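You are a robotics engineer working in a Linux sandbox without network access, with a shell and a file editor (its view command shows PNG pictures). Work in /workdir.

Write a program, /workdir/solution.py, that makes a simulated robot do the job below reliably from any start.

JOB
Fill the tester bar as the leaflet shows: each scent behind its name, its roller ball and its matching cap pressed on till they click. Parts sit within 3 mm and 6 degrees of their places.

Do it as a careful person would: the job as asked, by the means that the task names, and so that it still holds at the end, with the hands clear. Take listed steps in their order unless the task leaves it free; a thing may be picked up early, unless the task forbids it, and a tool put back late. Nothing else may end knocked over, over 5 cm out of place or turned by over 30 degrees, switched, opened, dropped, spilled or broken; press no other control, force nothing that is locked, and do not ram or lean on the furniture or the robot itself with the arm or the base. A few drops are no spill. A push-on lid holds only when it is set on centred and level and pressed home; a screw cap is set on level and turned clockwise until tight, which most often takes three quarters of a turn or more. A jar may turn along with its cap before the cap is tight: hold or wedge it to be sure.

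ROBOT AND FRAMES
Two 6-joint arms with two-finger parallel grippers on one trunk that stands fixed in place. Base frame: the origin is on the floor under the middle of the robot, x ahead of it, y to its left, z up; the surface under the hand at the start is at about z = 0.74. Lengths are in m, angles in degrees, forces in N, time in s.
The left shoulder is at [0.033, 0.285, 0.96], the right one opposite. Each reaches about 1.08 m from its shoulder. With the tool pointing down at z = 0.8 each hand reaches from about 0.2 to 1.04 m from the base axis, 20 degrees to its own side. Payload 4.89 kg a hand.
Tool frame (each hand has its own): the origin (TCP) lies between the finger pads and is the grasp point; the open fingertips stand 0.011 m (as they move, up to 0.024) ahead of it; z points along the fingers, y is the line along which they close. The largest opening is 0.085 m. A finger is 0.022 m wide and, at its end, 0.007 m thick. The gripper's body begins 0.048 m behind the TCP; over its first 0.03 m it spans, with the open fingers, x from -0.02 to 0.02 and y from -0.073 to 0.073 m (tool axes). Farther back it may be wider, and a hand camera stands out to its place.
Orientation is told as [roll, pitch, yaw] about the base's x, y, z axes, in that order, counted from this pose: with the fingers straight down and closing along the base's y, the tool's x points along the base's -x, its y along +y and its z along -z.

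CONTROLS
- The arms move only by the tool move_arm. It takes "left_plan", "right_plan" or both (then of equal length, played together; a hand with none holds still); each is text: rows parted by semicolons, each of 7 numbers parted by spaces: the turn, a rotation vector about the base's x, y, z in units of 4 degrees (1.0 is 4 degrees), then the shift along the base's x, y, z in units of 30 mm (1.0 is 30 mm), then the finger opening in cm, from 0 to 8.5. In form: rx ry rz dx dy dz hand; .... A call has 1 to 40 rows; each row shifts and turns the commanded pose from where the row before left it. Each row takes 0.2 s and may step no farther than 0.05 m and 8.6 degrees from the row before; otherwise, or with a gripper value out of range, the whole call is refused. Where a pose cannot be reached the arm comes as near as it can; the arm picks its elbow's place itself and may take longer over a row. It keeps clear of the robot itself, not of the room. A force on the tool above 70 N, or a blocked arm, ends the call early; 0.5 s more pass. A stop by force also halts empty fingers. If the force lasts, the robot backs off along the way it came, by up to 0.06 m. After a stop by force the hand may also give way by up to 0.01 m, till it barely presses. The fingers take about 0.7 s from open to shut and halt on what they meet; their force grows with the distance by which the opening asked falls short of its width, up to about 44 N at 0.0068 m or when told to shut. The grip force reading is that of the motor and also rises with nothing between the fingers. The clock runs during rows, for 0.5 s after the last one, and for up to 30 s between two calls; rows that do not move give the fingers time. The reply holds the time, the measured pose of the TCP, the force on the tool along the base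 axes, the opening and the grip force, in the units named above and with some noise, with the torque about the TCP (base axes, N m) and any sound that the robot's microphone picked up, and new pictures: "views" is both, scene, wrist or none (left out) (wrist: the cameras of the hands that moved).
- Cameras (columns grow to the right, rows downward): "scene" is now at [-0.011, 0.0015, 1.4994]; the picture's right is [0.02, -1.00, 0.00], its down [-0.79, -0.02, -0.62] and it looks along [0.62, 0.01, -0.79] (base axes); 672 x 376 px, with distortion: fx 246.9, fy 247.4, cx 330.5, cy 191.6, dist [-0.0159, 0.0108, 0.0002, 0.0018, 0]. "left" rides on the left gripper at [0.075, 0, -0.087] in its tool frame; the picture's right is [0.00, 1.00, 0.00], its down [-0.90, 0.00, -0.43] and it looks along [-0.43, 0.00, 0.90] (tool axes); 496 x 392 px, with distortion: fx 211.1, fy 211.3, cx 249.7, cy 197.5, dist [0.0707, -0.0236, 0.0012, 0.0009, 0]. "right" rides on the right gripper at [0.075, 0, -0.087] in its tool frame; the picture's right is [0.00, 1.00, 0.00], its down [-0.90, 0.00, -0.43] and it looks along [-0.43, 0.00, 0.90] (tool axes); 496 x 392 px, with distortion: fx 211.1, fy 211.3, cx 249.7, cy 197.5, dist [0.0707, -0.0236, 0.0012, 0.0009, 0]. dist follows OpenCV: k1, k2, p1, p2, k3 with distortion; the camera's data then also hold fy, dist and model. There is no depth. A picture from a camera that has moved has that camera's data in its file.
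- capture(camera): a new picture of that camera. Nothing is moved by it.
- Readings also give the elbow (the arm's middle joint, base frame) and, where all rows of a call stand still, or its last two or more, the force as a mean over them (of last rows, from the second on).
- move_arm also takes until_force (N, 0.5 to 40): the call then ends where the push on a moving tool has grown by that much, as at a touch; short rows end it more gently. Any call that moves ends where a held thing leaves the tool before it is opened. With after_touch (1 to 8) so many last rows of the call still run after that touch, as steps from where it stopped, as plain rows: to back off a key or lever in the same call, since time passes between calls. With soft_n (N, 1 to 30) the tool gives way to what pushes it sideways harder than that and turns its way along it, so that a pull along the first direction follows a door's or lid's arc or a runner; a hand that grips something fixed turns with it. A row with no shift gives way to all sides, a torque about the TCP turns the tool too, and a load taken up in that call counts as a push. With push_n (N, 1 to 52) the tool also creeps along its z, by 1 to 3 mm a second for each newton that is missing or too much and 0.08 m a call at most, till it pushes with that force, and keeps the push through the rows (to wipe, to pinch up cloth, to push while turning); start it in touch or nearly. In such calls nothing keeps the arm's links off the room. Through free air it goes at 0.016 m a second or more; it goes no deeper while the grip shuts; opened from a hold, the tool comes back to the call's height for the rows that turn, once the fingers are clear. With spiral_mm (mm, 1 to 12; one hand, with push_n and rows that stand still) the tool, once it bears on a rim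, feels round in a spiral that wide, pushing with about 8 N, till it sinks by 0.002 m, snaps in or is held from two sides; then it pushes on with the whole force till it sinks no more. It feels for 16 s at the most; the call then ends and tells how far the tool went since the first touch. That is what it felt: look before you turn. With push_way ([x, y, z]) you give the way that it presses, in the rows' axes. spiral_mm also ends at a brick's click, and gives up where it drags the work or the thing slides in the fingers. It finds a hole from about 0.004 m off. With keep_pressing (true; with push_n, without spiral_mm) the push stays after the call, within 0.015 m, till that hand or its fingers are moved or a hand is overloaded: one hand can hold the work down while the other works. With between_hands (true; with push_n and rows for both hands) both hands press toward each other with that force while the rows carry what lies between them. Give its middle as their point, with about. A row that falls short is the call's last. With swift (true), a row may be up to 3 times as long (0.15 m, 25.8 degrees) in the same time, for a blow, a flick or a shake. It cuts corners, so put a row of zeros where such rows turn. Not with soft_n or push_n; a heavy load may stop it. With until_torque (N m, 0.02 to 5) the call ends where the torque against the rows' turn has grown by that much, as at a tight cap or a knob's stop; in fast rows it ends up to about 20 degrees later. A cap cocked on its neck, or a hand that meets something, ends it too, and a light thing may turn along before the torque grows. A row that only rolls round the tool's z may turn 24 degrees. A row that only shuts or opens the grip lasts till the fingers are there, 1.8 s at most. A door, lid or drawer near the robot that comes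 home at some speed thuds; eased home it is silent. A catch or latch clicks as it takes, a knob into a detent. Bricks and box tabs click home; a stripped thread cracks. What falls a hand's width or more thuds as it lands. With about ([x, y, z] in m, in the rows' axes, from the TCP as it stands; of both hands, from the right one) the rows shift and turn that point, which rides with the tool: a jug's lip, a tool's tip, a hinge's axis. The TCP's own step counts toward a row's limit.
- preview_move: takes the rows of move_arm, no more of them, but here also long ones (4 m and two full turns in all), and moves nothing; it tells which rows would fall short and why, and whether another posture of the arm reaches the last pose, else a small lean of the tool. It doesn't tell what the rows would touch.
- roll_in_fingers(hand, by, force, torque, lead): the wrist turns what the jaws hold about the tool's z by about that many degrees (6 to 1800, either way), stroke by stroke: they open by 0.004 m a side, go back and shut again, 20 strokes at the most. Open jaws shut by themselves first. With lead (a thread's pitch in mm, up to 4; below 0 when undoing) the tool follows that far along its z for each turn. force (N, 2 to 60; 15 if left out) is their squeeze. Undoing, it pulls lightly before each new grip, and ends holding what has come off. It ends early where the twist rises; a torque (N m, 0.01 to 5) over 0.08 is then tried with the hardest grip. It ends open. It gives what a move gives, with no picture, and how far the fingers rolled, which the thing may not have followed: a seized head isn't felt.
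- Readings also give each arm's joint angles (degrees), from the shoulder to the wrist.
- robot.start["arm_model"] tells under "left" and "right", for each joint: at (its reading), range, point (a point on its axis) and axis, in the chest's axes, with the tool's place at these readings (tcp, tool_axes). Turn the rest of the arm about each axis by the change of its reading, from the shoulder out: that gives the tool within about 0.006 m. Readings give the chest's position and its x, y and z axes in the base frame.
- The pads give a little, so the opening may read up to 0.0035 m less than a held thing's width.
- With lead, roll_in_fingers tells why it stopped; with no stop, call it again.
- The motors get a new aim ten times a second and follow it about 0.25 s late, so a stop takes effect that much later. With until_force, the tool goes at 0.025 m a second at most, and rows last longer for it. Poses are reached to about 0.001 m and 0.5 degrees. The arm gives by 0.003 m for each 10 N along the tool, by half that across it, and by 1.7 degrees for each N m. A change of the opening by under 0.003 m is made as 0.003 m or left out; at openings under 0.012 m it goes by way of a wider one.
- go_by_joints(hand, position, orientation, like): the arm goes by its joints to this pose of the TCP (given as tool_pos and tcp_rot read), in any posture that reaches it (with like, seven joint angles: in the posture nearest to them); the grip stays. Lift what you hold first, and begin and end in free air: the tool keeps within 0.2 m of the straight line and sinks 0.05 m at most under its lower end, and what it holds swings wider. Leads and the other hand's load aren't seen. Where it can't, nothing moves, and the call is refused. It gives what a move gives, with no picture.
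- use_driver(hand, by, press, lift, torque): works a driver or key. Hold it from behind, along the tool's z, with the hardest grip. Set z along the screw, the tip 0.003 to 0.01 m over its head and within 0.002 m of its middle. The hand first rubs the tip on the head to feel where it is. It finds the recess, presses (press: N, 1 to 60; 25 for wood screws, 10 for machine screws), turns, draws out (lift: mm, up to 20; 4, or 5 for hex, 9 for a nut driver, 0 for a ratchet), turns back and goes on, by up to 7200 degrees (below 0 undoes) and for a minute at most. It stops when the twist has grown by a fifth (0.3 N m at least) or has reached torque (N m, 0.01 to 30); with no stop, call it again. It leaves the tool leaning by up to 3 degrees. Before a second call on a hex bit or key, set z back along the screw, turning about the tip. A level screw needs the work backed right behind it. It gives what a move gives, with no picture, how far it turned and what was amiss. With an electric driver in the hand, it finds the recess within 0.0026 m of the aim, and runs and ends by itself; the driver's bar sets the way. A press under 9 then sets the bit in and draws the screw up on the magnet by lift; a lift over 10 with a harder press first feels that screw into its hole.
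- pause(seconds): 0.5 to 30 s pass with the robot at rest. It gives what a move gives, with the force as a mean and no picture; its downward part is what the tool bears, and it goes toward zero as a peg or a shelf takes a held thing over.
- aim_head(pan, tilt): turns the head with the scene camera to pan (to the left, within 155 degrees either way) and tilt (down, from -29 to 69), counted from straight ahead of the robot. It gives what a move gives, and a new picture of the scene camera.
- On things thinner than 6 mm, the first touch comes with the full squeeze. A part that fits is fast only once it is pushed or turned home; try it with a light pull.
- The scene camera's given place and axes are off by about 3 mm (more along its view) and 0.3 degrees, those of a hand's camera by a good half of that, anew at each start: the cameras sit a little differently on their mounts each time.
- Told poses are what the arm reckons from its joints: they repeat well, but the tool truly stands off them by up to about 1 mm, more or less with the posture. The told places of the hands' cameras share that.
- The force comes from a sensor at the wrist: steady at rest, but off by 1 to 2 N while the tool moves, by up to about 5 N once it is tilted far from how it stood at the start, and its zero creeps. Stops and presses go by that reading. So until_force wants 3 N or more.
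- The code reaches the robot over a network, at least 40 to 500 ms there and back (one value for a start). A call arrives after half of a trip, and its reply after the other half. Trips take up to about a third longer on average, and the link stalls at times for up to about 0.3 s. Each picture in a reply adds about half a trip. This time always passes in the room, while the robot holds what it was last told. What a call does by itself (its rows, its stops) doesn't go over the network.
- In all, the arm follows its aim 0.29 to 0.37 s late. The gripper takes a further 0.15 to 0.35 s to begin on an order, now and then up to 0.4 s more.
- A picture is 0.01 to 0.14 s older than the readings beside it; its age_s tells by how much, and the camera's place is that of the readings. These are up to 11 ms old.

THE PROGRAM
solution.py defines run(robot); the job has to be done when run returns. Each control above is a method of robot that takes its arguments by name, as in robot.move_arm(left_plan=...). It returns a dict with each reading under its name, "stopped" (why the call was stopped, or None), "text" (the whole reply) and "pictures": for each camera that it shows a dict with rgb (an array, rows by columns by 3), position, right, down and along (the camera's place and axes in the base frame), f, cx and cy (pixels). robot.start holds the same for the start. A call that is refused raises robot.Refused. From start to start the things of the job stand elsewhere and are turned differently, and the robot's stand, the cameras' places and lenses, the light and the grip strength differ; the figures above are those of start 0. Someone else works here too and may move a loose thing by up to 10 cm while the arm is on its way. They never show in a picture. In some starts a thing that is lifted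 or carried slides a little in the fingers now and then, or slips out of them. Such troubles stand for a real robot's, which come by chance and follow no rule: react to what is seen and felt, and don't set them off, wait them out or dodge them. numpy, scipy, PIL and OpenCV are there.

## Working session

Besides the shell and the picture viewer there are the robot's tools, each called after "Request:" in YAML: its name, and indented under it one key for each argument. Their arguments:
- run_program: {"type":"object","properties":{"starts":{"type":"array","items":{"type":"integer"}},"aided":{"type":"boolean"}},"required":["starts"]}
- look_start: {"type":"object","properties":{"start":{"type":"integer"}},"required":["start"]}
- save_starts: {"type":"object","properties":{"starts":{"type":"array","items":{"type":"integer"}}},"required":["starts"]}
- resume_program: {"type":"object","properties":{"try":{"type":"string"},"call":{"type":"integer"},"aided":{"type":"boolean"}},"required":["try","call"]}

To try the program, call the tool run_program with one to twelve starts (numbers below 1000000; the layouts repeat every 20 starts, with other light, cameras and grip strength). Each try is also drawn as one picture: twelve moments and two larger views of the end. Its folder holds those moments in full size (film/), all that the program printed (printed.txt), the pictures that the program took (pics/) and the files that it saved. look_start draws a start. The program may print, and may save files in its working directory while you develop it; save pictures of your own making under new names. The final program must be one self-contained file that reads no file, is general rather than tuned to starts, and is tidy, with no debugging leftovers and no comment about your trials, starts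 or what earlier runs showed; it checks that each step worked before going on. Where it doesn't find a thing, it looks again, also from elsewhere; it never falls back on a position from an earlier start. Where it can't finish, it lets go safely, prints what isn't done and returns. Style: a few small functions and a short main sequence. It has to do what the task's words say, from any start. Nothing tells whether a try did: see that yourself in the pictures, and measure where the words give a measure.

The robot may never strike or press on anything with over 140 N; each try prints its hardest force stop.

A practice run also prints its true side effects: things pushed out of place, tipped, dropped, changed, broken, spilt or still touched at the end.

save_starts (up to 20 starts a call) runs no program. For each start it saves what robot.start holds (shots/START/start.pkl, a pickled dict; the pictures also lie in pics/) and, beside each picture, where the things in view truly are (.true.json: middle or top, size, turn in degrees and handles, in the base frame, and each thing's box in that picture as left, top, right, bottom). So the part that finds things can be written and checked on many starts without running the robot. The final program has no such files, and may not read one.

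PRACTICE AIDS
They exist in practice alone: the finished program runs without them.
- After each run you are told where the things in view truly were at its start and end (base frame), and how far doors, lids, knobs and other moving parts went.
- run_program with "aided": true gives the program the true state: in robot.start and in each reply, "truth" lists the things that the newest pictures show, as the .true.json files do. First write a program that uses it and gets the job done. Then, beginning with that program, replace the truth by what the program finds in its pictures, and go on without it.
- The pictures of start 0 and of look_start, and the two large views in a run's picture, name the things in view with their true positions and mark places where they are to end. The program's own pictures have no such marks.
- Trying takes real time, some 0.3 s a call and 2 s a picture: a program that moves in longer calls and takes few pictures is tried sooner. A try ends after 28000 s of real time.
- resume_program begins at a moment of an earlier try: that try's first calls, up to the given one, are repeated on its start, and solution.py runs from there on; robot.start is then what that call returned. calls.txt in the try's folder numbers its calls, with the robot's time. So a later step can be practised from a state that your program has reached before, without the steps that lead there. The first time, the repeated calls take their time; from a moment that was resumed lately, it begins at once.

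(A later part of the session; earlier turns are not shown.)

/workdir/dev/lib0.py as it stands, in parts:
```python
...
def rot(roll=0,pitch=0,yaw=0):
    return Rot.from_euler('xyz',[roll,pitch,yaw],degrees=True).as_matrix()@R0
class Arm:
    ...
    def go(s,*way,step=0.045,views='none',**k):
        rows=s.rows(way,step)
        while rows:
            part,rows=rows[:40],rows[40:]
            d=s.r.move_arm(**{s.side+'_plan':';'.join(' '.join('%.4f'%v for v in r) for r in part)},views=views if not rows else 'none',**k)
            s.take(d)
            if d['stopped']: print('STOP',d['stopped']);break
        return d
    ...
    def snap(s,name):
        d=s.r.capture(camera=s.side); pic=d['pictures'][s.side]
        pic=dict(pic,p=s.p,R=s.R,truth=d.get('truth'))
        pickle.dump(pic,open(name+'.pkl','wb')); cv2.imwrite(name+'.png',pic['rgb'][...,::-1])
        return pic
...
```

```bash
cd /workdir; ls; ls runs; cat dev/geo.py; cat dev/lib0.py
```

```text
dev
pics
runs
shots
solution.py
start0
002_start0
003_start0
004_start0
005_start0
006_start12
006_start13
006_start17
006_start4
006_start5
006_start9
007_start20
007_start21
007_start22
007_start23
007_start24
007_start25
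007_start26
007_start27
007_start28
007_start29
import numpy as np, cv2, pickle
def project(pic,P):
    Q=(np.asarray(P,float)-pic['position'])@np.array([pic['right'],pic['down'],pic['along']]).T
    x,y=Q[...,0]/Q[...,2],Q[...,1]/Q[...,2]
    k1,k2,p1,p2,_=pic['dist']; r=x*x+y*y; g=1+k1*r+k2*r*r
    return np.stack([pic['f']*(x*g+2*p1*x*y+p2*(r+2*x*x))+pic['cx'],pic['fy']*(y*g+p1*(r+2*y*y)+2*p2*x*y)+pic['cy']],-1)
def rays(pic,uv):
    K=np.array([[pic['f'],0,pic['cx']],[0,pic['fy'],pic['cy']],[0,0,1]])
    n=cv2.undistortPointsIter(np.asarray(uv,float).reshape(-1,1,2),K,np.array(pic['dist'],float),None,None,(3,30,1e-9)).reshape(-1,2)
    return np.c_[n,np.ones(len(n))]@np.array([pic['right'],pic['down'],pic['along']])
def onplane(pic,uv,z):
    d=rays(pic,uv); return pic['position']+d*((z-pic['position'][2])/d[:,2])[:,None]
def rect(pic,o,ex,ey,w,h,res):
    u,v=np.meshgrid(np.arange(-w/2,w/2,res),np.arange(-h/2,h/2,res))
    P=np.array(o)+u[...,None]*np.array(ex)+v[...,None]*np.array(ey)
    m=project(pic,P).astype(np.float32)
    return cv2.remap(pic['rgb'],m[...,0],m[...,1],cv2.INTER_CUBIC)
def grid(im,w,h,res,step=0.01):
    im=im.copy()
    for u in np.arange(-1,1,step):
        x=int(round((u+w/2)/res)); y=int(round((u+h/2)/res))
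        if 0<=x<im.shape[1]:
            im[::6,x]=(0,255,255); cv2.putText(im,'%d'%round(u*1000),(x-10,12),0,.35,(255,255,0))
        if 0<=y<im.shape[0]:
            im[y,::6]=(0,255,255); cv2.putText(im,'%d'%round(u*1000),(0,y),0,.35,(255,255,0))
    return im
import numpy as np, cv2, pickle, time
from scipy.spatial.transform import Rotation as Rot
R0=np.diag([-1.,1.,-1.])
def rot(roll=0,pitch=0,yaw=0):
    return Rot.from_euler('xyz',[roll,pitch,yaw],degrees=True).as_matrix()@R0
class Arm:
    def __init__(s,robot,side):
        s.r=robot; s.side=side; s.take(robot.start); s.open=s.width
    def take(s,d):
        s.d=d; s.p=np.array(d[s.side+'_tool_pos']); s.R=rot(*d[s.side+'_tcp_rot']); s.width=d[s.side+'_gripper_width']
        s.F=np.array(d[s.side+'_ft_force'])
    def rows(s,way,step=0.045,opening=None):
        rows=[];p,R=s.p,s.R
        for w in way:
            q=np.array(w[0],float);Q=R if len(w)<2 or w[1] is None else w[1]
            if len(w)>2: s.open=w[2]
            rv=Rot.from_matrix(Q@R.T).as_rotvec(degrees=True)
            n=int(max(1,np.ceil(np.linalg.norm(q-p)/step),np.ceil(np.linalg.norm(rv)/8.4)))
            rows+=[list(rv/n/4)+list((q-p)/n/0.03)+[min(8.5,s.open*100)]]*n
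            p,R=q,Q
        return rows
    def go(s,*way,step=0.045,views='none',**k):
        rows=s.rows(way,step)
        while rows:
            part,rows=rows[:40],rows[40:]
            d=s.r.move_arm(**{s.side+'_plan':';'.join(' '.join('%.4f'%v for v in r) for r in part)},views=views if not rows else 'none',**k)
            s.take(d)
            if d['stopped']: print('STOP',d['stopped']);break
        return d
    def show(s,tag=''):
        print(tag,s.side,'t=%.1f'%s.d['time_s'],s.p,s.d[s.side+'_tcp_rot'],'F',s.F,'w',s.width,s.d[s.side+'_grip_force'],[l for l in s.d['text'].split('\n') if not l.startswith(('left_','right_','chest','head','time_s'))])
    def snap(s,name):
        d=s.r.capture(camera=s.side); pic=d['pictures'][s.side]
        pic=dict(pic,p=s.p,R=s.R,truth=d.get('truth'))
        pickle.dump(pic,open(name+'.pkl','wb')); cv2.imwrite(name+'.png',pic['rgb'][...,::-1])
        return pic
def info(a,tag=''):
    d=a.d
    ex=[l for l in d['text'].split('\n') if not l.startswith(('left_','right_','chest','head','time_s','left joints','right joints'))]
    print(tag,'t=%.1f'%d['time_s'],a.p,d[a.side+'_tcp_rot'],'F',a.F,'M',d[a.side+'_moment'],'w',a.width,d[a.side+'_grip_force'],ex,{k:v for k,v in d.items() if not k.startswith(('left_','right_','chest','head','time_s','text','pictures','truth','left j','right j')) and v})
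def tr(a,name):
    t=a.r.capture(camera='scene')['truth']
    t=t['things'] if isinstance(t,dict) else t
    for x in t:
        if any(n in x['name'] for n in name.split(',')): print('    ',x['name'],x['centre'],x['yaw'],x['tilt'],x['foot_top_z'])
def tt(a,name):
    t=a.d['truth']
    t=t['things'] if isinstance(t,dict) else t
    for x in t:
        if any(n in x['name'] for n in name.split(',')): print('    ',x['name'],x['centre'],x['yaw'],x['tilt'],x['foot_top_z'])
```

View /workdir/start0/pics/000_scene.png

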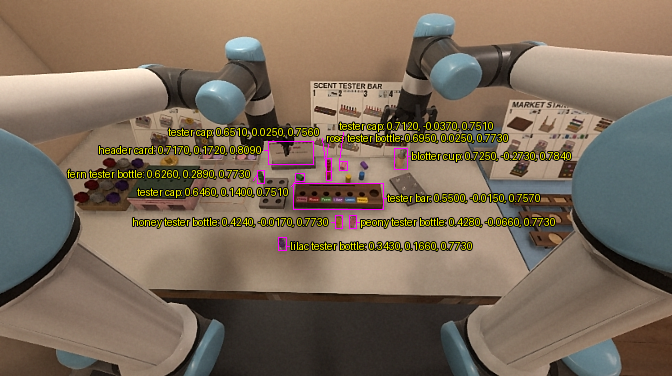

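```bash
cd /workdir; ls runs/007_start20 | head -150 | tr '\n' ' '; cat dev/e5.py; cat dev/tile.py; cat dev/truth.py
```

```text
box.pkl box.png cal_left0.pkl cal_left0.png cal_left1.pkl cal_left1.png cal_left2.pkl cal_left2.png cal_left3.pkl cal_left3.png cal_right0.pkl cal_right0.png cal_right1.pkl cal_right1.png cal_right2.pkl cal_right2.png cal_right3.pkl cal_right3.png calls.txt film film.png held_cap0.pkl held_cap0.png held_honey.pkl held_honey.png held_lilac.pkl held_lilac.png held_peony.pkl held_peony.png held_roller0.pkl held_roller0.png held_roller3.pkl held_roller3.png held_roller5.pkl held_roller5.png hov_cap0.pkl hov_cap0.png hov_honey.pkl hov_honey.png hov_lilac.pkl hov_lilac.png hov_peony.pkl hov_peony.png hov_roller0.pkl hov_roller0.png hov_roller3.pkl hov_roller3.png hov_roller5.pkl hov_roller5.png log.txt loose_cap0.pkl loose_cap0.png loose_roller0.pkl loose_roller0.png loose_roller3.pkl loose_roller3.png loose_roller5.pkl loose_roller5.png pics pre_cap0.pkl pre_cap0.png pre_cap3.pkl pre_cap3.png pre_cap5.pkl pre_cap5.png pre_roller0.pkl pre_roller0.png pre_roller3.pkl pre_roller3.png pre_roller5.pkl pre_roller5.png printed.txt solution.py sur_left0.pkl sur_left0.png sur_left1.pkl sur_left1.png sur_left2.pkl sur_left2.png sur_right0.pkl sur_right0.png sur_right1.pkl sur_right1.png sur_right2.pkl sur_right2.png sur_right3.pkl sur_right3.png sur_right4.pkl sur_right4.png sur_right5.pkl sur_right5.png def things(d):
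    t=d['truth']; return t['things'] if isinstance(t,dict) else t
def run(robot):
    log=open('log.txt','w')
    def P(*a): print(*a,file=log,flush=True)
    L,A=Arm(robot,'left'),Arm(robot,'right')
    up=np.array([0,0,1.])
    def find(d,n,near=None,free=False):
        c=[t for t in things(d) if n in t['name'] and (not free or (t['centre'][2]<0.76 and t['tilt']<5))]
        if near is not None: c.sort(key=lambda t:np.linalg.norm(np.array(t['centre'])-near))
        return c[0]
    last={}
    def watch(a,tag,n=None):
        for t in things(a.d):
            if 'roller' in t['name'] or 'cap' in t['name'] or (n and n in t['name']):continue
            if t['name'] in last and np.linalg.norm(np.array(t['centre'])-last[t['name']])>0.004 : P('   MOVED',t['name'],last[t['name']],t['centre'],t['yaw'],t['tilt'],'at',tag,a.d['time_s'])
            last[t['name']]=np.array(t['centre'])
        if n:
            t=find(a.d,n,a.p); last.pop(t['name'],0)
            P('  ',tag,n,'t=%.1f'%a.d['time_s'],np.round((np.array(t['centre'])-a.p)@a.R*1000,1),'tilt',t['tilt'],'w',a.width,a.d[a.side+'_grip_force'],a.d.get('heard') or '',(a.d['stopped'] or '')[:250] if 'as much as' not in (a.d['stopped'] or '') else '',a.p,a.F,t['centre'])
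    B=np.array(find(robot.start,'bar')['centre'])*[1,1,0]
    watch(A,'start')
    for a,s,o in ((L,1,A),(A,-1,L)):
        o.go(([0.45,-s*0.5,1.05],rot()))
        for i,(yaw,z,dx,dy) in enumerate([(0,0.9,0.01,0.02),(80,0.9,-0.02,0.02),(-80,0.9,-0.02,0.02),(0,0.99,0.0,0.02)]):
            if i==0: a.go((B+[dx,dy,1.0],rot()))
            a.go((B+[dx,dy,z],rot(0,0,yaw)));a.snap(f'cal_{a.side}{i}')
        for i,(dx,dy) in enumerate([(-0.13,0.2),(0.07,0.2),(0.24,0.2)] if s>0 else [(-0.13,-0.02),(0.07,-0.02),(0.22,-0.02),(0.2,-0.27),(0.05,-0.27),(-0.13,-0.27)]):
            q=B+[dx,dy,1.0];a.go((q,rot()));a.snap(f'sur_{a.side}{i}');P('survey',a.p-q);watch(a,'survey')
        if s>0:
            L.go((B+[0,0.42,1.0],));L.snap('box')
    def hole(i):
        b=find(A.d,'bar');y=np.radians(b['yaw']);u=np.array([np.cos(y),np.sin(y),0]);v=np.cross(up,u)
        h=np.array(b['centre'])+u*(-0.132+0.044*i)-0.004*v;h[2]=0;return h
    done=[]
    names=['peony','rose','fern','lilac','lagoon','honey']
    def settle(q):
        for k in range(3):
            P('    err',k,np.round((A.p-q)*1000,1),A.d['right_tcp_rot'])
            if k<2:A.go((q,rot()))
    for i,n in enumerate(names):
        try: b=np.array(find(A.d,n)['centre'])
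        except IndexError: continue
        if b[0]>B[0]-0.06: continue
        A.go(([b[0],b[1],0.92],rot(),0.035));watch(A,'approach')
        b=np.array(find(A.d,n)['centre']);A.go(([b[0],b[1],0.86],));A.snap('hov_'+n);watch(A,'approach2');b=np.array(find(A.d,n)['centre'])
        A.go(([b[0],b[1],0.86],),([b[0],b[1],0.805],));watch(A,'down');A.go((A.p,None,0.0));watch(A,'grip',n)
        A.go((A.p+0.04*up,));watch(A,'lift',n);A.go((A.p+0.06*up,));watch(A,'lift2',n)
        h=hole(i);A.go((h+0.905*up,));watch(A,'carry',n);A.go((h+0.85*up,));watch(A,'over',n);settle(h+0.85*up);A.snap('held_'+n)
        if A.width<0.01: A.go((h+0.92*up,None,0.035));watch(A,'lost',n);continue
        A.go((h+0.80*up,),until_force=12,step=0.01);watch(A,'in',n)
        A.go((A.p,None,0.035));A.go((h+0.92*up,));watch(A,'out');done.append(i)
    for kind,zg,zo,zt,w in (('roller',0.779,0.855,0.854,0.028),('cap',0.779,0.88,0.861,0.033)):
      for i in done[:3]:
        A.go((B+([0.05,-0.27,0.92] if kind=='roller' else [0.1,-0.07,0.92]),None,w));A.snap(f'pre_{kind}{i}');watch(A,'approach')
        try: r=np.array(find(A.d,kind,B+[0.1,-.2,.75],True)['centre'])
        except IndexError: continue
        A.go(([r[0],r[1],0.92],),([r[0],r[1],0.82 if kind=='roller' else 0.85],));A.snap(f'hov_{kind}{i}');watch(A,'approach2');r=np.array(find(A.d,kind,r)['centre'])
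        A.go(([r[0],r[1],0.81],),([r[0],r[1],zg],));A.go((A.p,None,0.0));n=kind;watch(A,'grip',n)
        A.go((A.p+0.04*up,));watch(A,'lift',n);A.go((A.p+0.08*up,));watch(A,'lift2',n)
        h=hole(i);A.go((h+0.9*up,));watch(A,'carry',n);A.go((h+zo*up,));watch(A,'over',n);A.snap(f'held_{kind}{i}')
        if A.width<0.01: A.go((h+0.92*up,None,0.035));watch(A,'lost',n);continue
        A.go((h+0.815*up,),until_force=5,step=0.01);watch(A,'in',n)
        A.go((A.p,None,w));A.go((h+(zt+0.012)*up,));A.go((A.p,None,0.0));watch(A,'in_loose',n);A.snap(f'loose_{kind}{i}')
        A.go((h+(zt-0.01)*up,),until_force=4,step=0.005);watch(A,'in_touch',n)
        for f in (8,12,16,20,25,30,35,40,45,50):
            A.go((A.p,),(A.p,),(A.p,),push_n=f);watch(A,'in_push%d'%f,n)
            if A.d.get('heard'):break
        P(A.d['text'][-400:])
        A.go((h+0.92*up,));watch(A,'in_end',n);watch(A,'out')
import sys,cv2,numpy as np
# tile.py out scale cols rot files...
out,s,cols,r=sys.argv[1],float(sys.argv[2]),int(sys.argv[3]),int(sys.argv[4])
ims=[]
for f in sys.argv[5:]:
    im=cv2.imread(f)
    if r: im=im[::-1,::-1]
    im=cv2.resize(im,None,fx=s,fy=s,interpolation=cv2.INTER_CUBIC if s>=1 else cv2.INTER_AREA)
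    cv2.putText(im,f.split('/')[-1][:-4],(5,18),0,0.6,(0,255,255),2)
    ims.append(im)
h=max(i.shape[0] for i in ims);w=max(i.shape[1] for i in ims)
ims=[cv2.copyMakeBorder(i,0,h-i.shape[0],0,w-i.shape[1],0) for i in ims]
while len(ims)%cols: ims.append(np.zeros_like(ims[0]))
cv2.imwrite(out,np.vstack([np.hstack(ims[i:i+cols]) for i in range(0,len(ims),cols)]))
import json,sys,pickle
for s in range(20):
    d=json.load(open(f'shots/{s}/pics/000_scene.true.json'))['things']
    st=pickle.load(open(f'shots/{s}/start.pkl','rb'))
    f=lambda t:'(%d,%d)'%(t['centre'][0]*1000,t['centre'][1]*1000)
    o=[]
    for t in d:
        n=t['name']
        if n=='tester bar': o.append('bar'+f(t)+'%d z%.3f'%(t['yaw'],t['foot_top_z'][0]))
        elif 'bottle' in n: o.append(n[:3]+f(t)+('R' if t['foot_top_z'][0]>d[0]['foot_top_z'][0]+.002 else '')+('LYING' if t['tilt']>5 else ''))
        elif 'cup' in n: o.append('cup'+f(t))
        elif 'card' in n: o.append('card'+f(t)+'%d t%d'%(t['yaw'],t['tilt']))
        elif 'cap' in n: o.append('t%d'%t['tilt'])
    print(s,' '.join(o), st['head pan, tilt'], st['chest position'])
```

```bash
cd /workdir; python dev/tile.py /tmp/a.png 1 3 1 runs/007_start20/sur_left{0,1,2}.png runs/007_start20/sur_right{0,1,2,3,4,5}.png
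```

```text
(no output)
```

View /tmp/a.png

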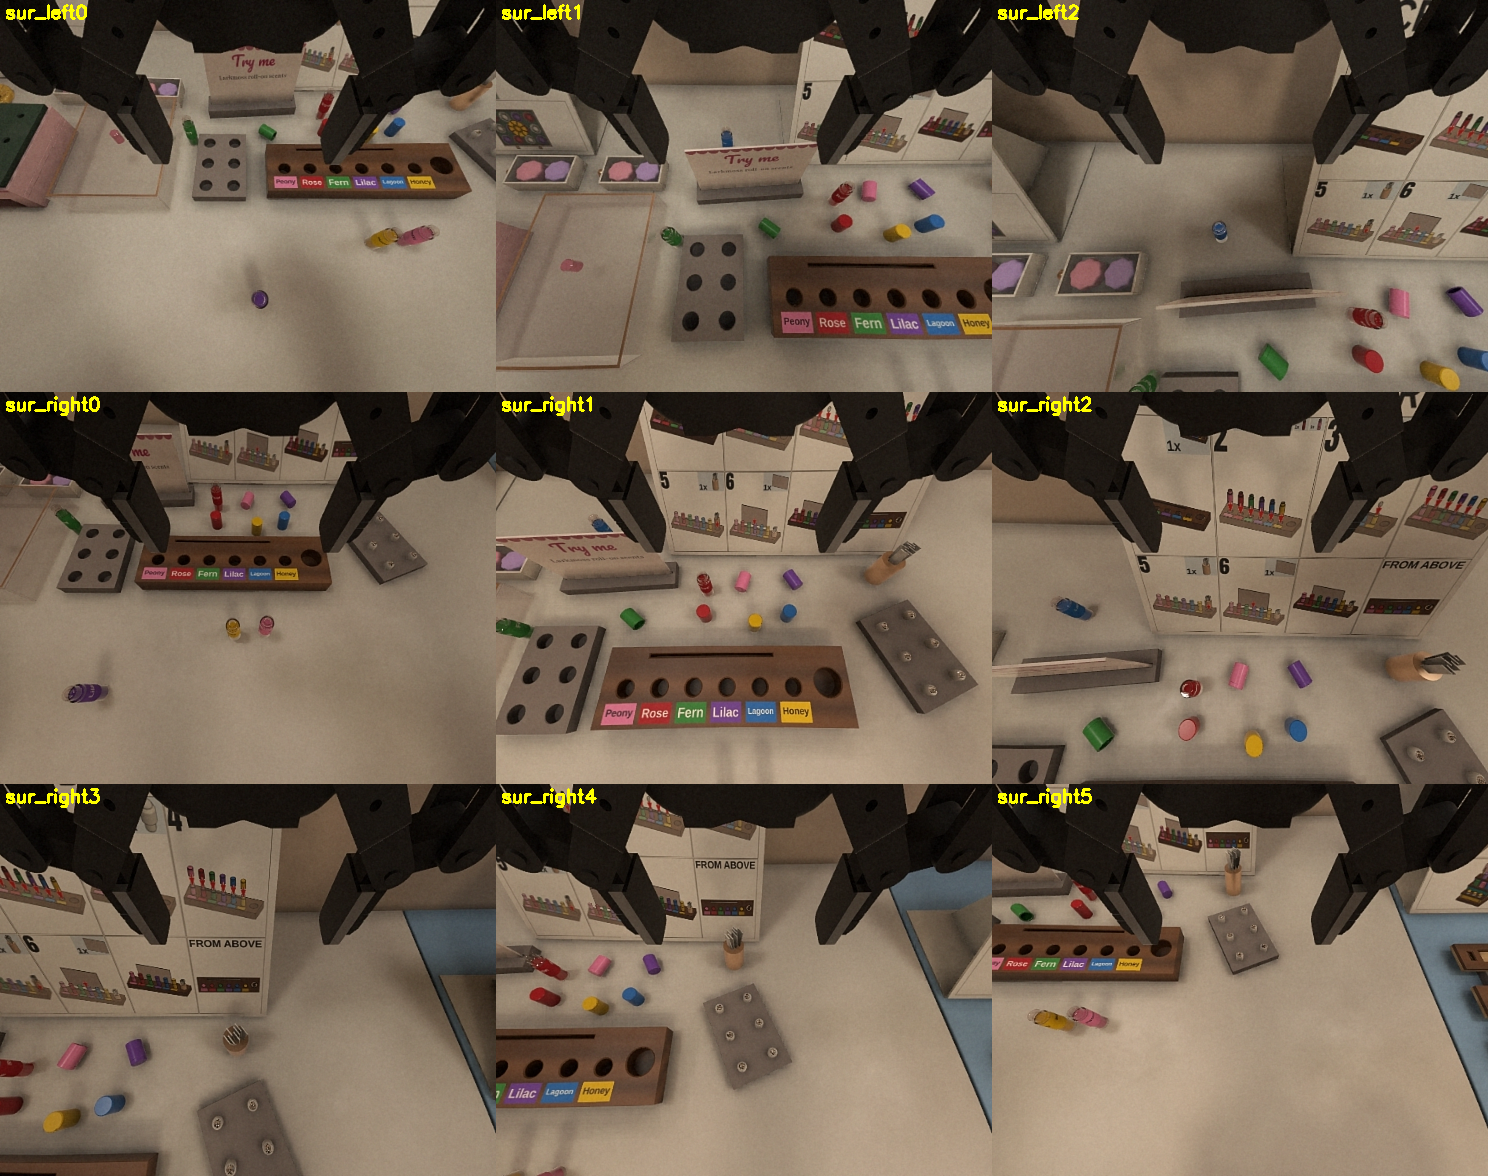

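```bash
cd /workdir; r=runs/007_start20; python dev/tile.py /tmp/a.png 1 4 1 $r/hov_honey.png $r/held_honey.png $r/hov_lilac.png $r/held_peony.png $r/pre_roller0.png $r/hov_roller0.png $r/held_roller0.png $r/loose_roller0.png $r/pre_cap0.png $r/hov_cap0.png $r/held_cap0.png $r/loose_cap0.png
```

```text
(no output)
```

View /tmp/a.png

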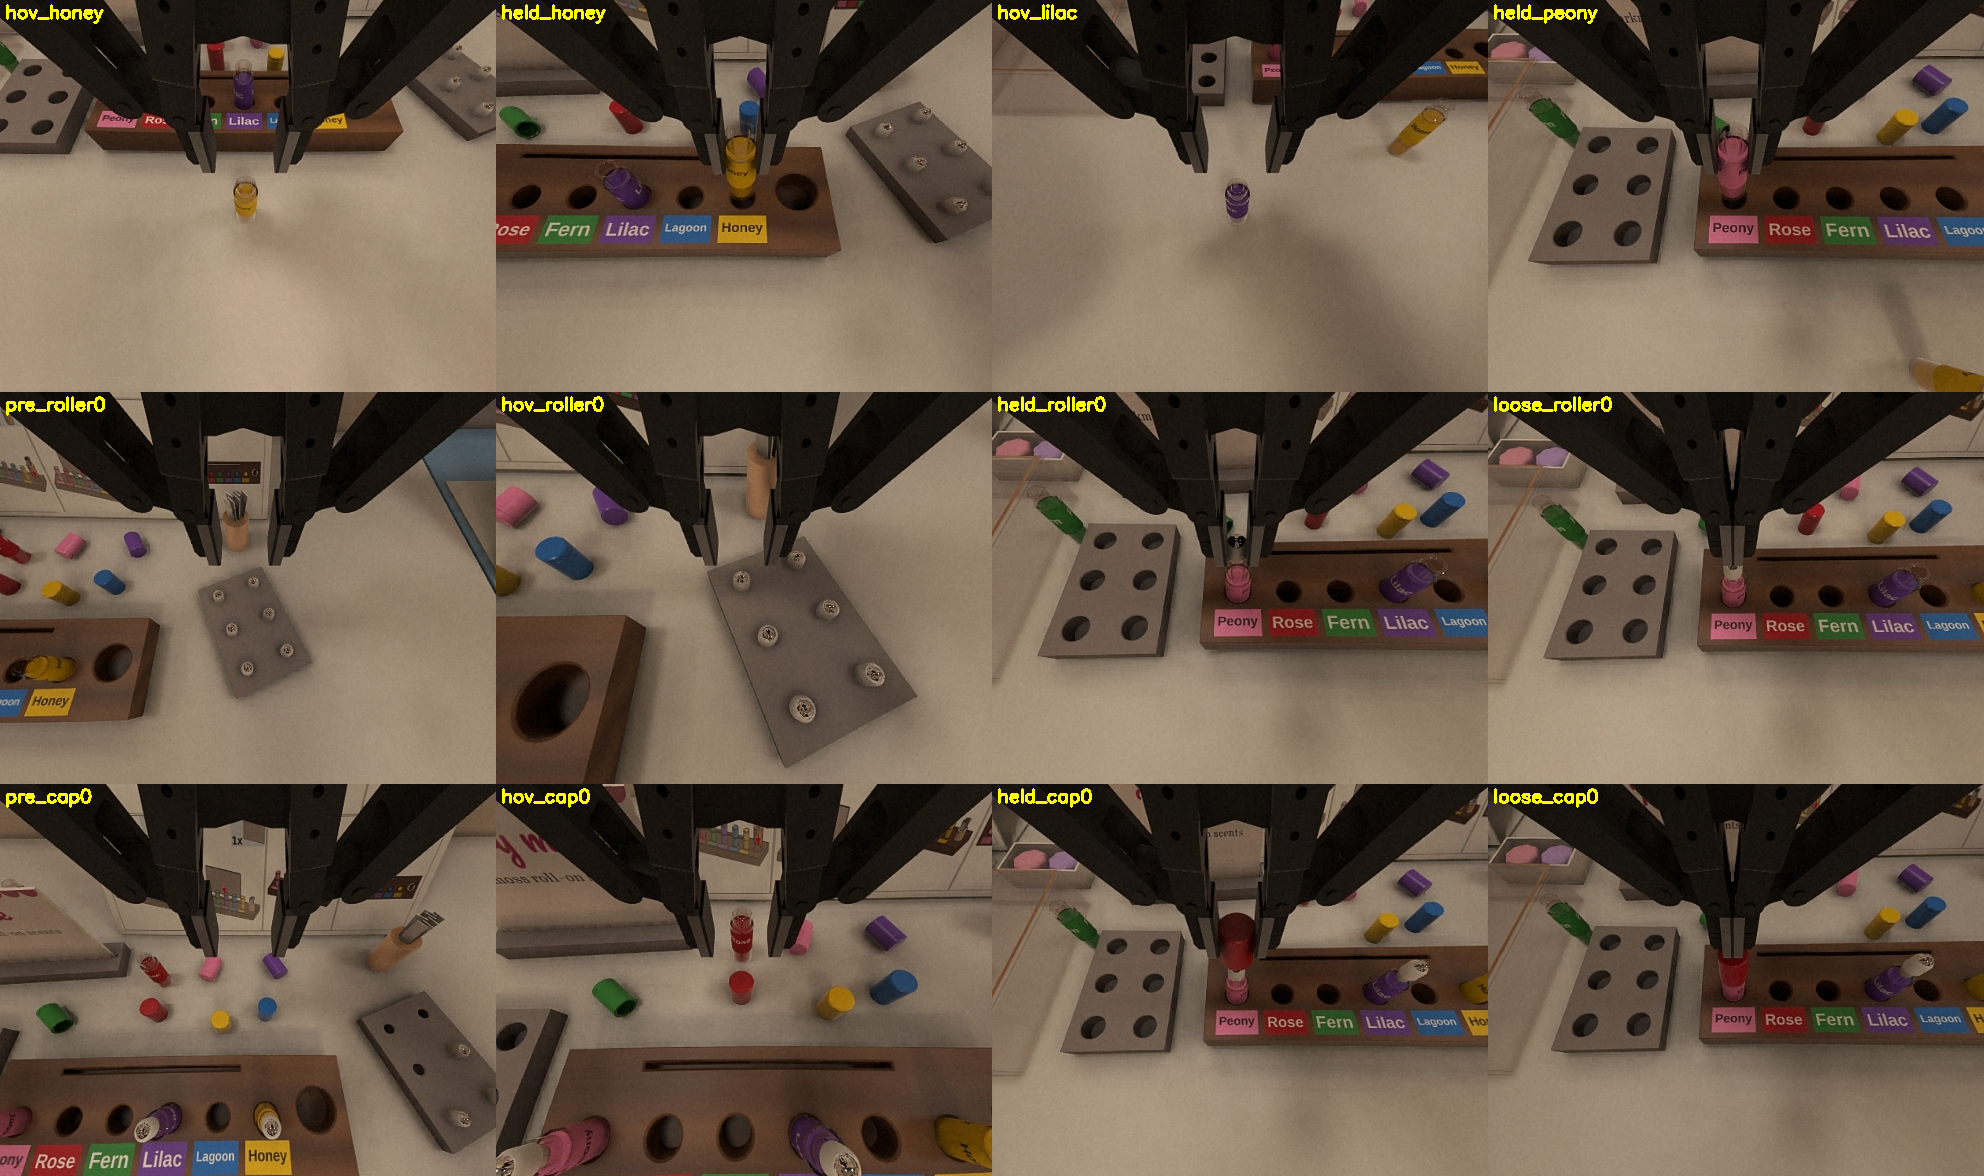

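```bash
cd /workdir
python - <<'E'
import pickle
p=pickle.load(open('runs/007_start20/sur_right1.pkl','rb'))
t=p['truth']; t=t['things'] if isinstance(t,dict) else t
for x in t: print(x)
print(p.keys())
st=pickle.load(open('shots/0/start.pkl','rb'))
print(st.keys())
E
cat runs/007_start20/calls.txt | head -12
```

```text
{'name': 'tester bar', 'centre': [0.55, -0.015, 0.757], 'size': [0.324, 0.096, 0.034], 'yaw': -90.0, 'tilt': 0, 'foot_top_z': [0.74, 0.774]}
{'name': 'peony tester bottle', 'centre': [0.428, -0.066, 0.773], 'size': [0.02, 0.02, 0.066], 'yaw': 170.0, 'tilt': 0, 'foot_top_z': [0.74, 0.806]}
{'name': 'rose tester bottle', 'centre': [0.695, 0.025, 0.773], 'size': [0.02, 0.02, 0.066], 'yaw': -100.0, 'tilt': 0, 'foot_top_z': [0.74, 0.806]}
{'name': 'fern tester bottle', 'centre': [0.626, 0.289, 0.773], 'size': [0.02, 0.02, 0.066], 'yaw': 59.0, 'tilt': 0, 'foot_top_z': [0.74, 0.806]}
{'name': 'lilac tester bottle', 'centre': [0.343, 0.166, 0.773], 'size': [0.02, 0.02, 0.066], 'yaw': 29.0, 'tilt': 0, 'foot_top_z': [0.74, 0.806]}
{'name': 'lagoon tester bottle', 'centre': [0.804, 0.212, 0.773], 'size': [0.02, 0.02, 0.066], 'yaw': 34.0, 'tilt': 0, 'foot_top_z': [0.74, 0.806]}
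{'name': 'honey tester bottle', 'centre': [0.424, -0.017, 0.773], 'size': [0.02, 0.02, 0.066], 'yaw': -121.0, 'tilt': 0, 'foot_top_z': [0.74, 0.806]}
{'name': 'blotter cup', 'centre': [0.725, -0.273, 0.784], 'size': [0.034, 0.034, 0.089], 'yaw': -141.0, 'tilt': 0, 'foot_top_z': [0.74, 0.829]}
{'name': 'header card', 'centre': [0.717, 0.172, 0.809], 'size': [0.17, 0.003, 0.13], 'yaw': -86.0, 'tilt': 2, 'foot_top_z': [0.744, 0.874]}
{'name': 'roller ball', 'centre': [0.629, -0.251, 0.757], 'size': [0.013, 0.013, 0.023], 'yaw': -67.0, 'tilt': 0, 'foot_top_z': [0.746, 0.769]}
{'name': 'tester cap', 'centre': [0.712, -0.037, 0.751], 'size': [0.022, 0.022, 0.032], 'yaw': -18.0, 'tilt': 90, 'foot_top_z': [0.74, 0.762]}
{'name': 'roller ball', 'centre': [0.648, -0.295, 0.757], 'size': [0.013, 0.013, 0.023], 'yaw': -67.0, 'tilt': 0, 'foot_top_z': [0.746, 0.769]}
{'name': 'tester cap', 'centre': [0.651, 0.025, 0.756], 'size': [0.022, 0.022, 0.032], 'yaw': -87.0, 'tilt': 0, 'foot_top_z': [0.74, 0.772]}
{'name': 'roller ball', 'centre': [0.587, -0.268, 0.757], 'size': [0.013, 0.013, 0.023], 'yaw': -67.0, 'tilt': 0, 'foot_top_z': [0.746, 0.769]}
{'name': 'tester cap', 'centre': [0.646, 0.14, 0.751], 'size': [0.022, 0.022, 0.032], 'yaw': -129.0, 'tilt': 90, 'foot_top_z': [0.74, 0.762]}
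{'name': 'roller ball', 'centre': [0.606, -0.313, 0.757], 'size': [0.013, 0.013, 0.023], 'yaw': -67.0, 'tilt': 0, 'foot_top_z': [0.746, 0.769]}
dict_keys(['position', 'right', 'down', 'along', 'f', 'cx', 'cy', 'fy', 'dist', 'model', 'age_s', 'rgb', 'p', 'R', 'truth'])
dict_keys(['stopped', 'text', 'time_s', 'left_tool_pos', 'left_tcp_rot', 'left_ft_force', 'left_moment', 'left_gripper_width', 'left_grip_force', 'left_joint angles', 'left_elbow', 'right_tool_pos', 'right_tcp_rot', 'right_ft_force', 'right_moment', 'right_gripper_width', 'right_grip_force', 'right_joint angles', 'right_elbow', 'chest position', 'chest axes', 'head pan, tilt', 'pictures', 'arm_model'])
1 2.0 s move_arm
2 4.8 s move_arm
3 6.8 s move_arm
4 6.9 s capture
5 9.6 s move_arm
6 9.7 s capture
7 14.3 s move_arm
8 14.4 s capture
9 17.1 s move_arm
10 17.1 s capture
11 18.9 s move_arm
12 19.0 s capture
```

```bash
cd /workdir; grep -h -E "err|over|  in " runs/007_start20/log.txt | cut -c1-220 | head -30; grep -h -E "survey" runs/007_start2[01]/log.txt | cut -c1-200 | head -18
```

```text
   over peony t=61.4 [-0.   0.7 31.6] tilt 1 w 0.0195 33.0   [0.5462 0.1172 0.8496] [ 0.2  0.1 -0.4] [0.546, 0.118, 0.818]
    err 0 [ 0.2  0.2 -0.4] [0.1, 0.4, -0.3]
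    err 1 [0.1 0.1 0.3] [0.1, -0.1, 0.2]
    err 2 [0.1 0.2 0.4] [0.1, -0.1, 0.2]
   in peony t=64.9 [ 0.1  0.5 31.8] tilt 1 w 0.0195 32.7   [0.5461 0.1166 0.8358] [ 0.  -0.1 -1.3] [0.546, 0.117, 0.804]
   over lilac t=77.8 [ 0.   0.3 31.9] tilt 0 w 0.0195 32.9   [ 0.545  -0.0142  0.8499] [ 0.  -0.2 -0.5] [0.545, -0.014, 0.818]
    err 0 [-1.   0.8 -0.1] [-0.1, 0.0, -0.4]
    err 1 [ 0.4 -0.3  0. ] [-0.1, 0.0, 0.1]
    err 2 [ 0.4 -0.3  0. ] [-0.1, 0.0, 0.1]
   in lilac t=82.0 [-0.   0.5 32.3] tilt 0 w 0.0195 32.6   [ 0.5459 -0.0146  0.8153] [ 0.1 -0.5  0.1] [0.546, -0.014, 0.783]
   over honey t=94.5 [-0.5  0.1 32. ] tilt 0 w 0.0195 33.1   [ 0.5455 -0.1031  0.85  ] [ 0.3 -0.1 -0.5] [0.546, -0.103, 0.818]
    err 0 [-0.5 -0.1  0. ] [0.0, 0.0, 0.1]
    err 1 [ 0.6 -0.2 -0.4] [0.0, 0.0, 0.1]
    err 2 [-0.3  0.6  0.4] [0.0, 0.0, 0.1]
   in honey t=98.7 [ 0.  -0.2 33.9] tilt 1 w 0.0195 33.0   [ 0.546  -0.1028  0.8169] [-0.5 -0.1  1.9] [0.546, -0.103, 0.783]
   over roller t=112.2 [-1.2 -0.2 21.6] tilt 0 w 0.0131 33.0   [0.5458 0.1172 0.8556] [-0.2  0.2 -0.3] [0.547, 0.117, 0.834]
   in roller t=113.9 [-0.6  0.  21.1] tilt 0 w 0.0131 32.9   [0.5464 0.117  0.8421] [-0.4 -0.1  1.3] [0.547, 0.117, 0.821]
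   over roller t=137.1 [ 1.4  0.8 20.7] tilt 0 w 0.0131 32.9   [ 0.5454 -0.0158  0.8547] [-0.2 -0.3 -0.5] [0.544, -0.015, 0.834]
   in roller t=138.7 [ 0.7 -0.  20.9] tilt 0 w 0.0131 33.0   [ 0.5467 -0.015   0.8419] [0.1 0.3 1.2] [0.546, -0.015, 0.821]
   over roller t=168.3 [ 0.6 -0.2 21.7] tilt 0 w 0.0131 32.4   [ 0.5456 -0.1039  0.8557] [ 0.4 -0.2  0.2] [0.545, -0.104, 0.834]
   in roller t=169.9 [ 0.   0.5 21.2] tilt 0 w 0.0131 32.4   [ 0.547  -0.1025  0.8422] [ 0.1 -0.6  1.2] [0.547, -0.102, 0.821]
   over cap t=192.0 [ 0.  -0.3 23. ] tilt 0 w 0.0216 33.0   [0.546  0.1163 0.88  ] [0.2 0.1 0.1] [0.546, 0.116, 0.857]
   in cap t=194.5 [-0.9 -0.  22.9] tilt 0 w 0.0216 32.3   [0.5461 0.117  0.8449] [-0.1  0.   1.4] [0.547, 0.117, 0.822]
survey [-0.0004 -0.0005  0.    ]
survey [0.0002 0.0006 0.0008]
survey [ 6.e-04 -5.e-04  1.e-04]
survey [-5.55111512e-17  3.00000000e-04  3.00000000e-04]
survey [ 0.0005 -0.0006  0.    ]
survey [-0.0003  0.0003  0.0002]
survey [-0.0002 -0.0006 -0.0002]
survey [ 7.00000000e-04  5.55111512e-17 -5.00000000e-04]
survey [-0.0005  0.0003  0.    ]
survey [-0.0007 -0.0002 -0.0011]
survey [ 0.0009 -0.0002  0.0005]
survey [-0.0006  0.     -0.0005]
survey [-5.e-04  0.e+00 -1.e-04]
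survey [-1.11022302e-16  4.00000000e-04 -4.00000000e-04]
survey [ 5.e-04  0.e+00 -1.e-04]
survey [-0.0003 -0.0009  0.0002]
survey [1.e-04 6.e-04 3.e-04]
survey [-5.55111512e-17  1.00000000e-04 -9.00000000e-04]
```

```bash
cd /workdir; cat > dev/e6.py <<'E'
def things(d):
    t=d['truth']; return t['things'] if isinstance(t,dict) else t
def run(robot):
    L,A=Arm(robot,'left'),Arm(robot,'right')
    def find(d,n): return [t for t in things(d) if n in t['name']]
    pickle.dump(robot.start,open('start.pkl','wb'))
    B=np.array(find(robot.start,'bar')[0]['centre'])*[1,1,0]
    card=find(robot.start,'header');cup=find(robot.start,'cup')
    for a,s,o in ((L,1,A),(A,-1,L)):
        o.go(([0.45,-s*0.5,1.05],rot()))
        for i,(yaw,z,dx,dy) in enumerate([(0,0.99,0.0,0.0),(0,0.9,0.01,0.0),(70,0.9,-0.02,0.02),(-70,0.9,-0.02,-0.02)]):
            a.go((B+[dx,dy,z],rot(0,0,yaw)));a.snap(f'cal_{a.side}{i}')
        for i,(dx,dy) in enumerate([(-0.13,0.22),(0.05,0.22),(0.22,0.22)] if s>0 else [(-0.13,-0.02),(0.05,-0.02),(0.22,-0.02),(0.22,-0.26),(0.05,-0.26),(-0.13,-0.26)]):
            for j in (0,1):
                q=B+[dx,dy+0.04*j-0.02,1.0];a.go((q,rot()));a.snap(f'sur_{a.side}{i}{"ab"[j]}')
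        if s>0 and card:
            c=np.array(card[0]['centre'])*[1,1,0];y=card[0]['yaw']
            for j,(z,dy) in enumerate(((1.0,0),(0.93,0),(1.0,180),(0.93,180))):
                L.go((c+[0,0,z],rot(0,0,y+dy),0.03));L.snap(f'card{j}')
            L.go((c+[0,0,1.0],rot(0,0,0),0.085))
    for j,yaw in enumerate((0,90,-90)):
        A.go((B+[0.12,0.03,0.92],rot(0,0,yaw)));A.snap(f'caps{j}')
    if cup:
        c=np.array(cup[0]['centre'])*[1,1,0]
        A.go((c+[0,0,0.95],rot(),0.055));A.snap('cup0');A.go((c+[0,0,0.87],));A.snap('cup1');A.go((c+[0,0,0.95],))
E
cat dev/lib0.py dev/e6.py > solution.py
```

```text
(no output)
```

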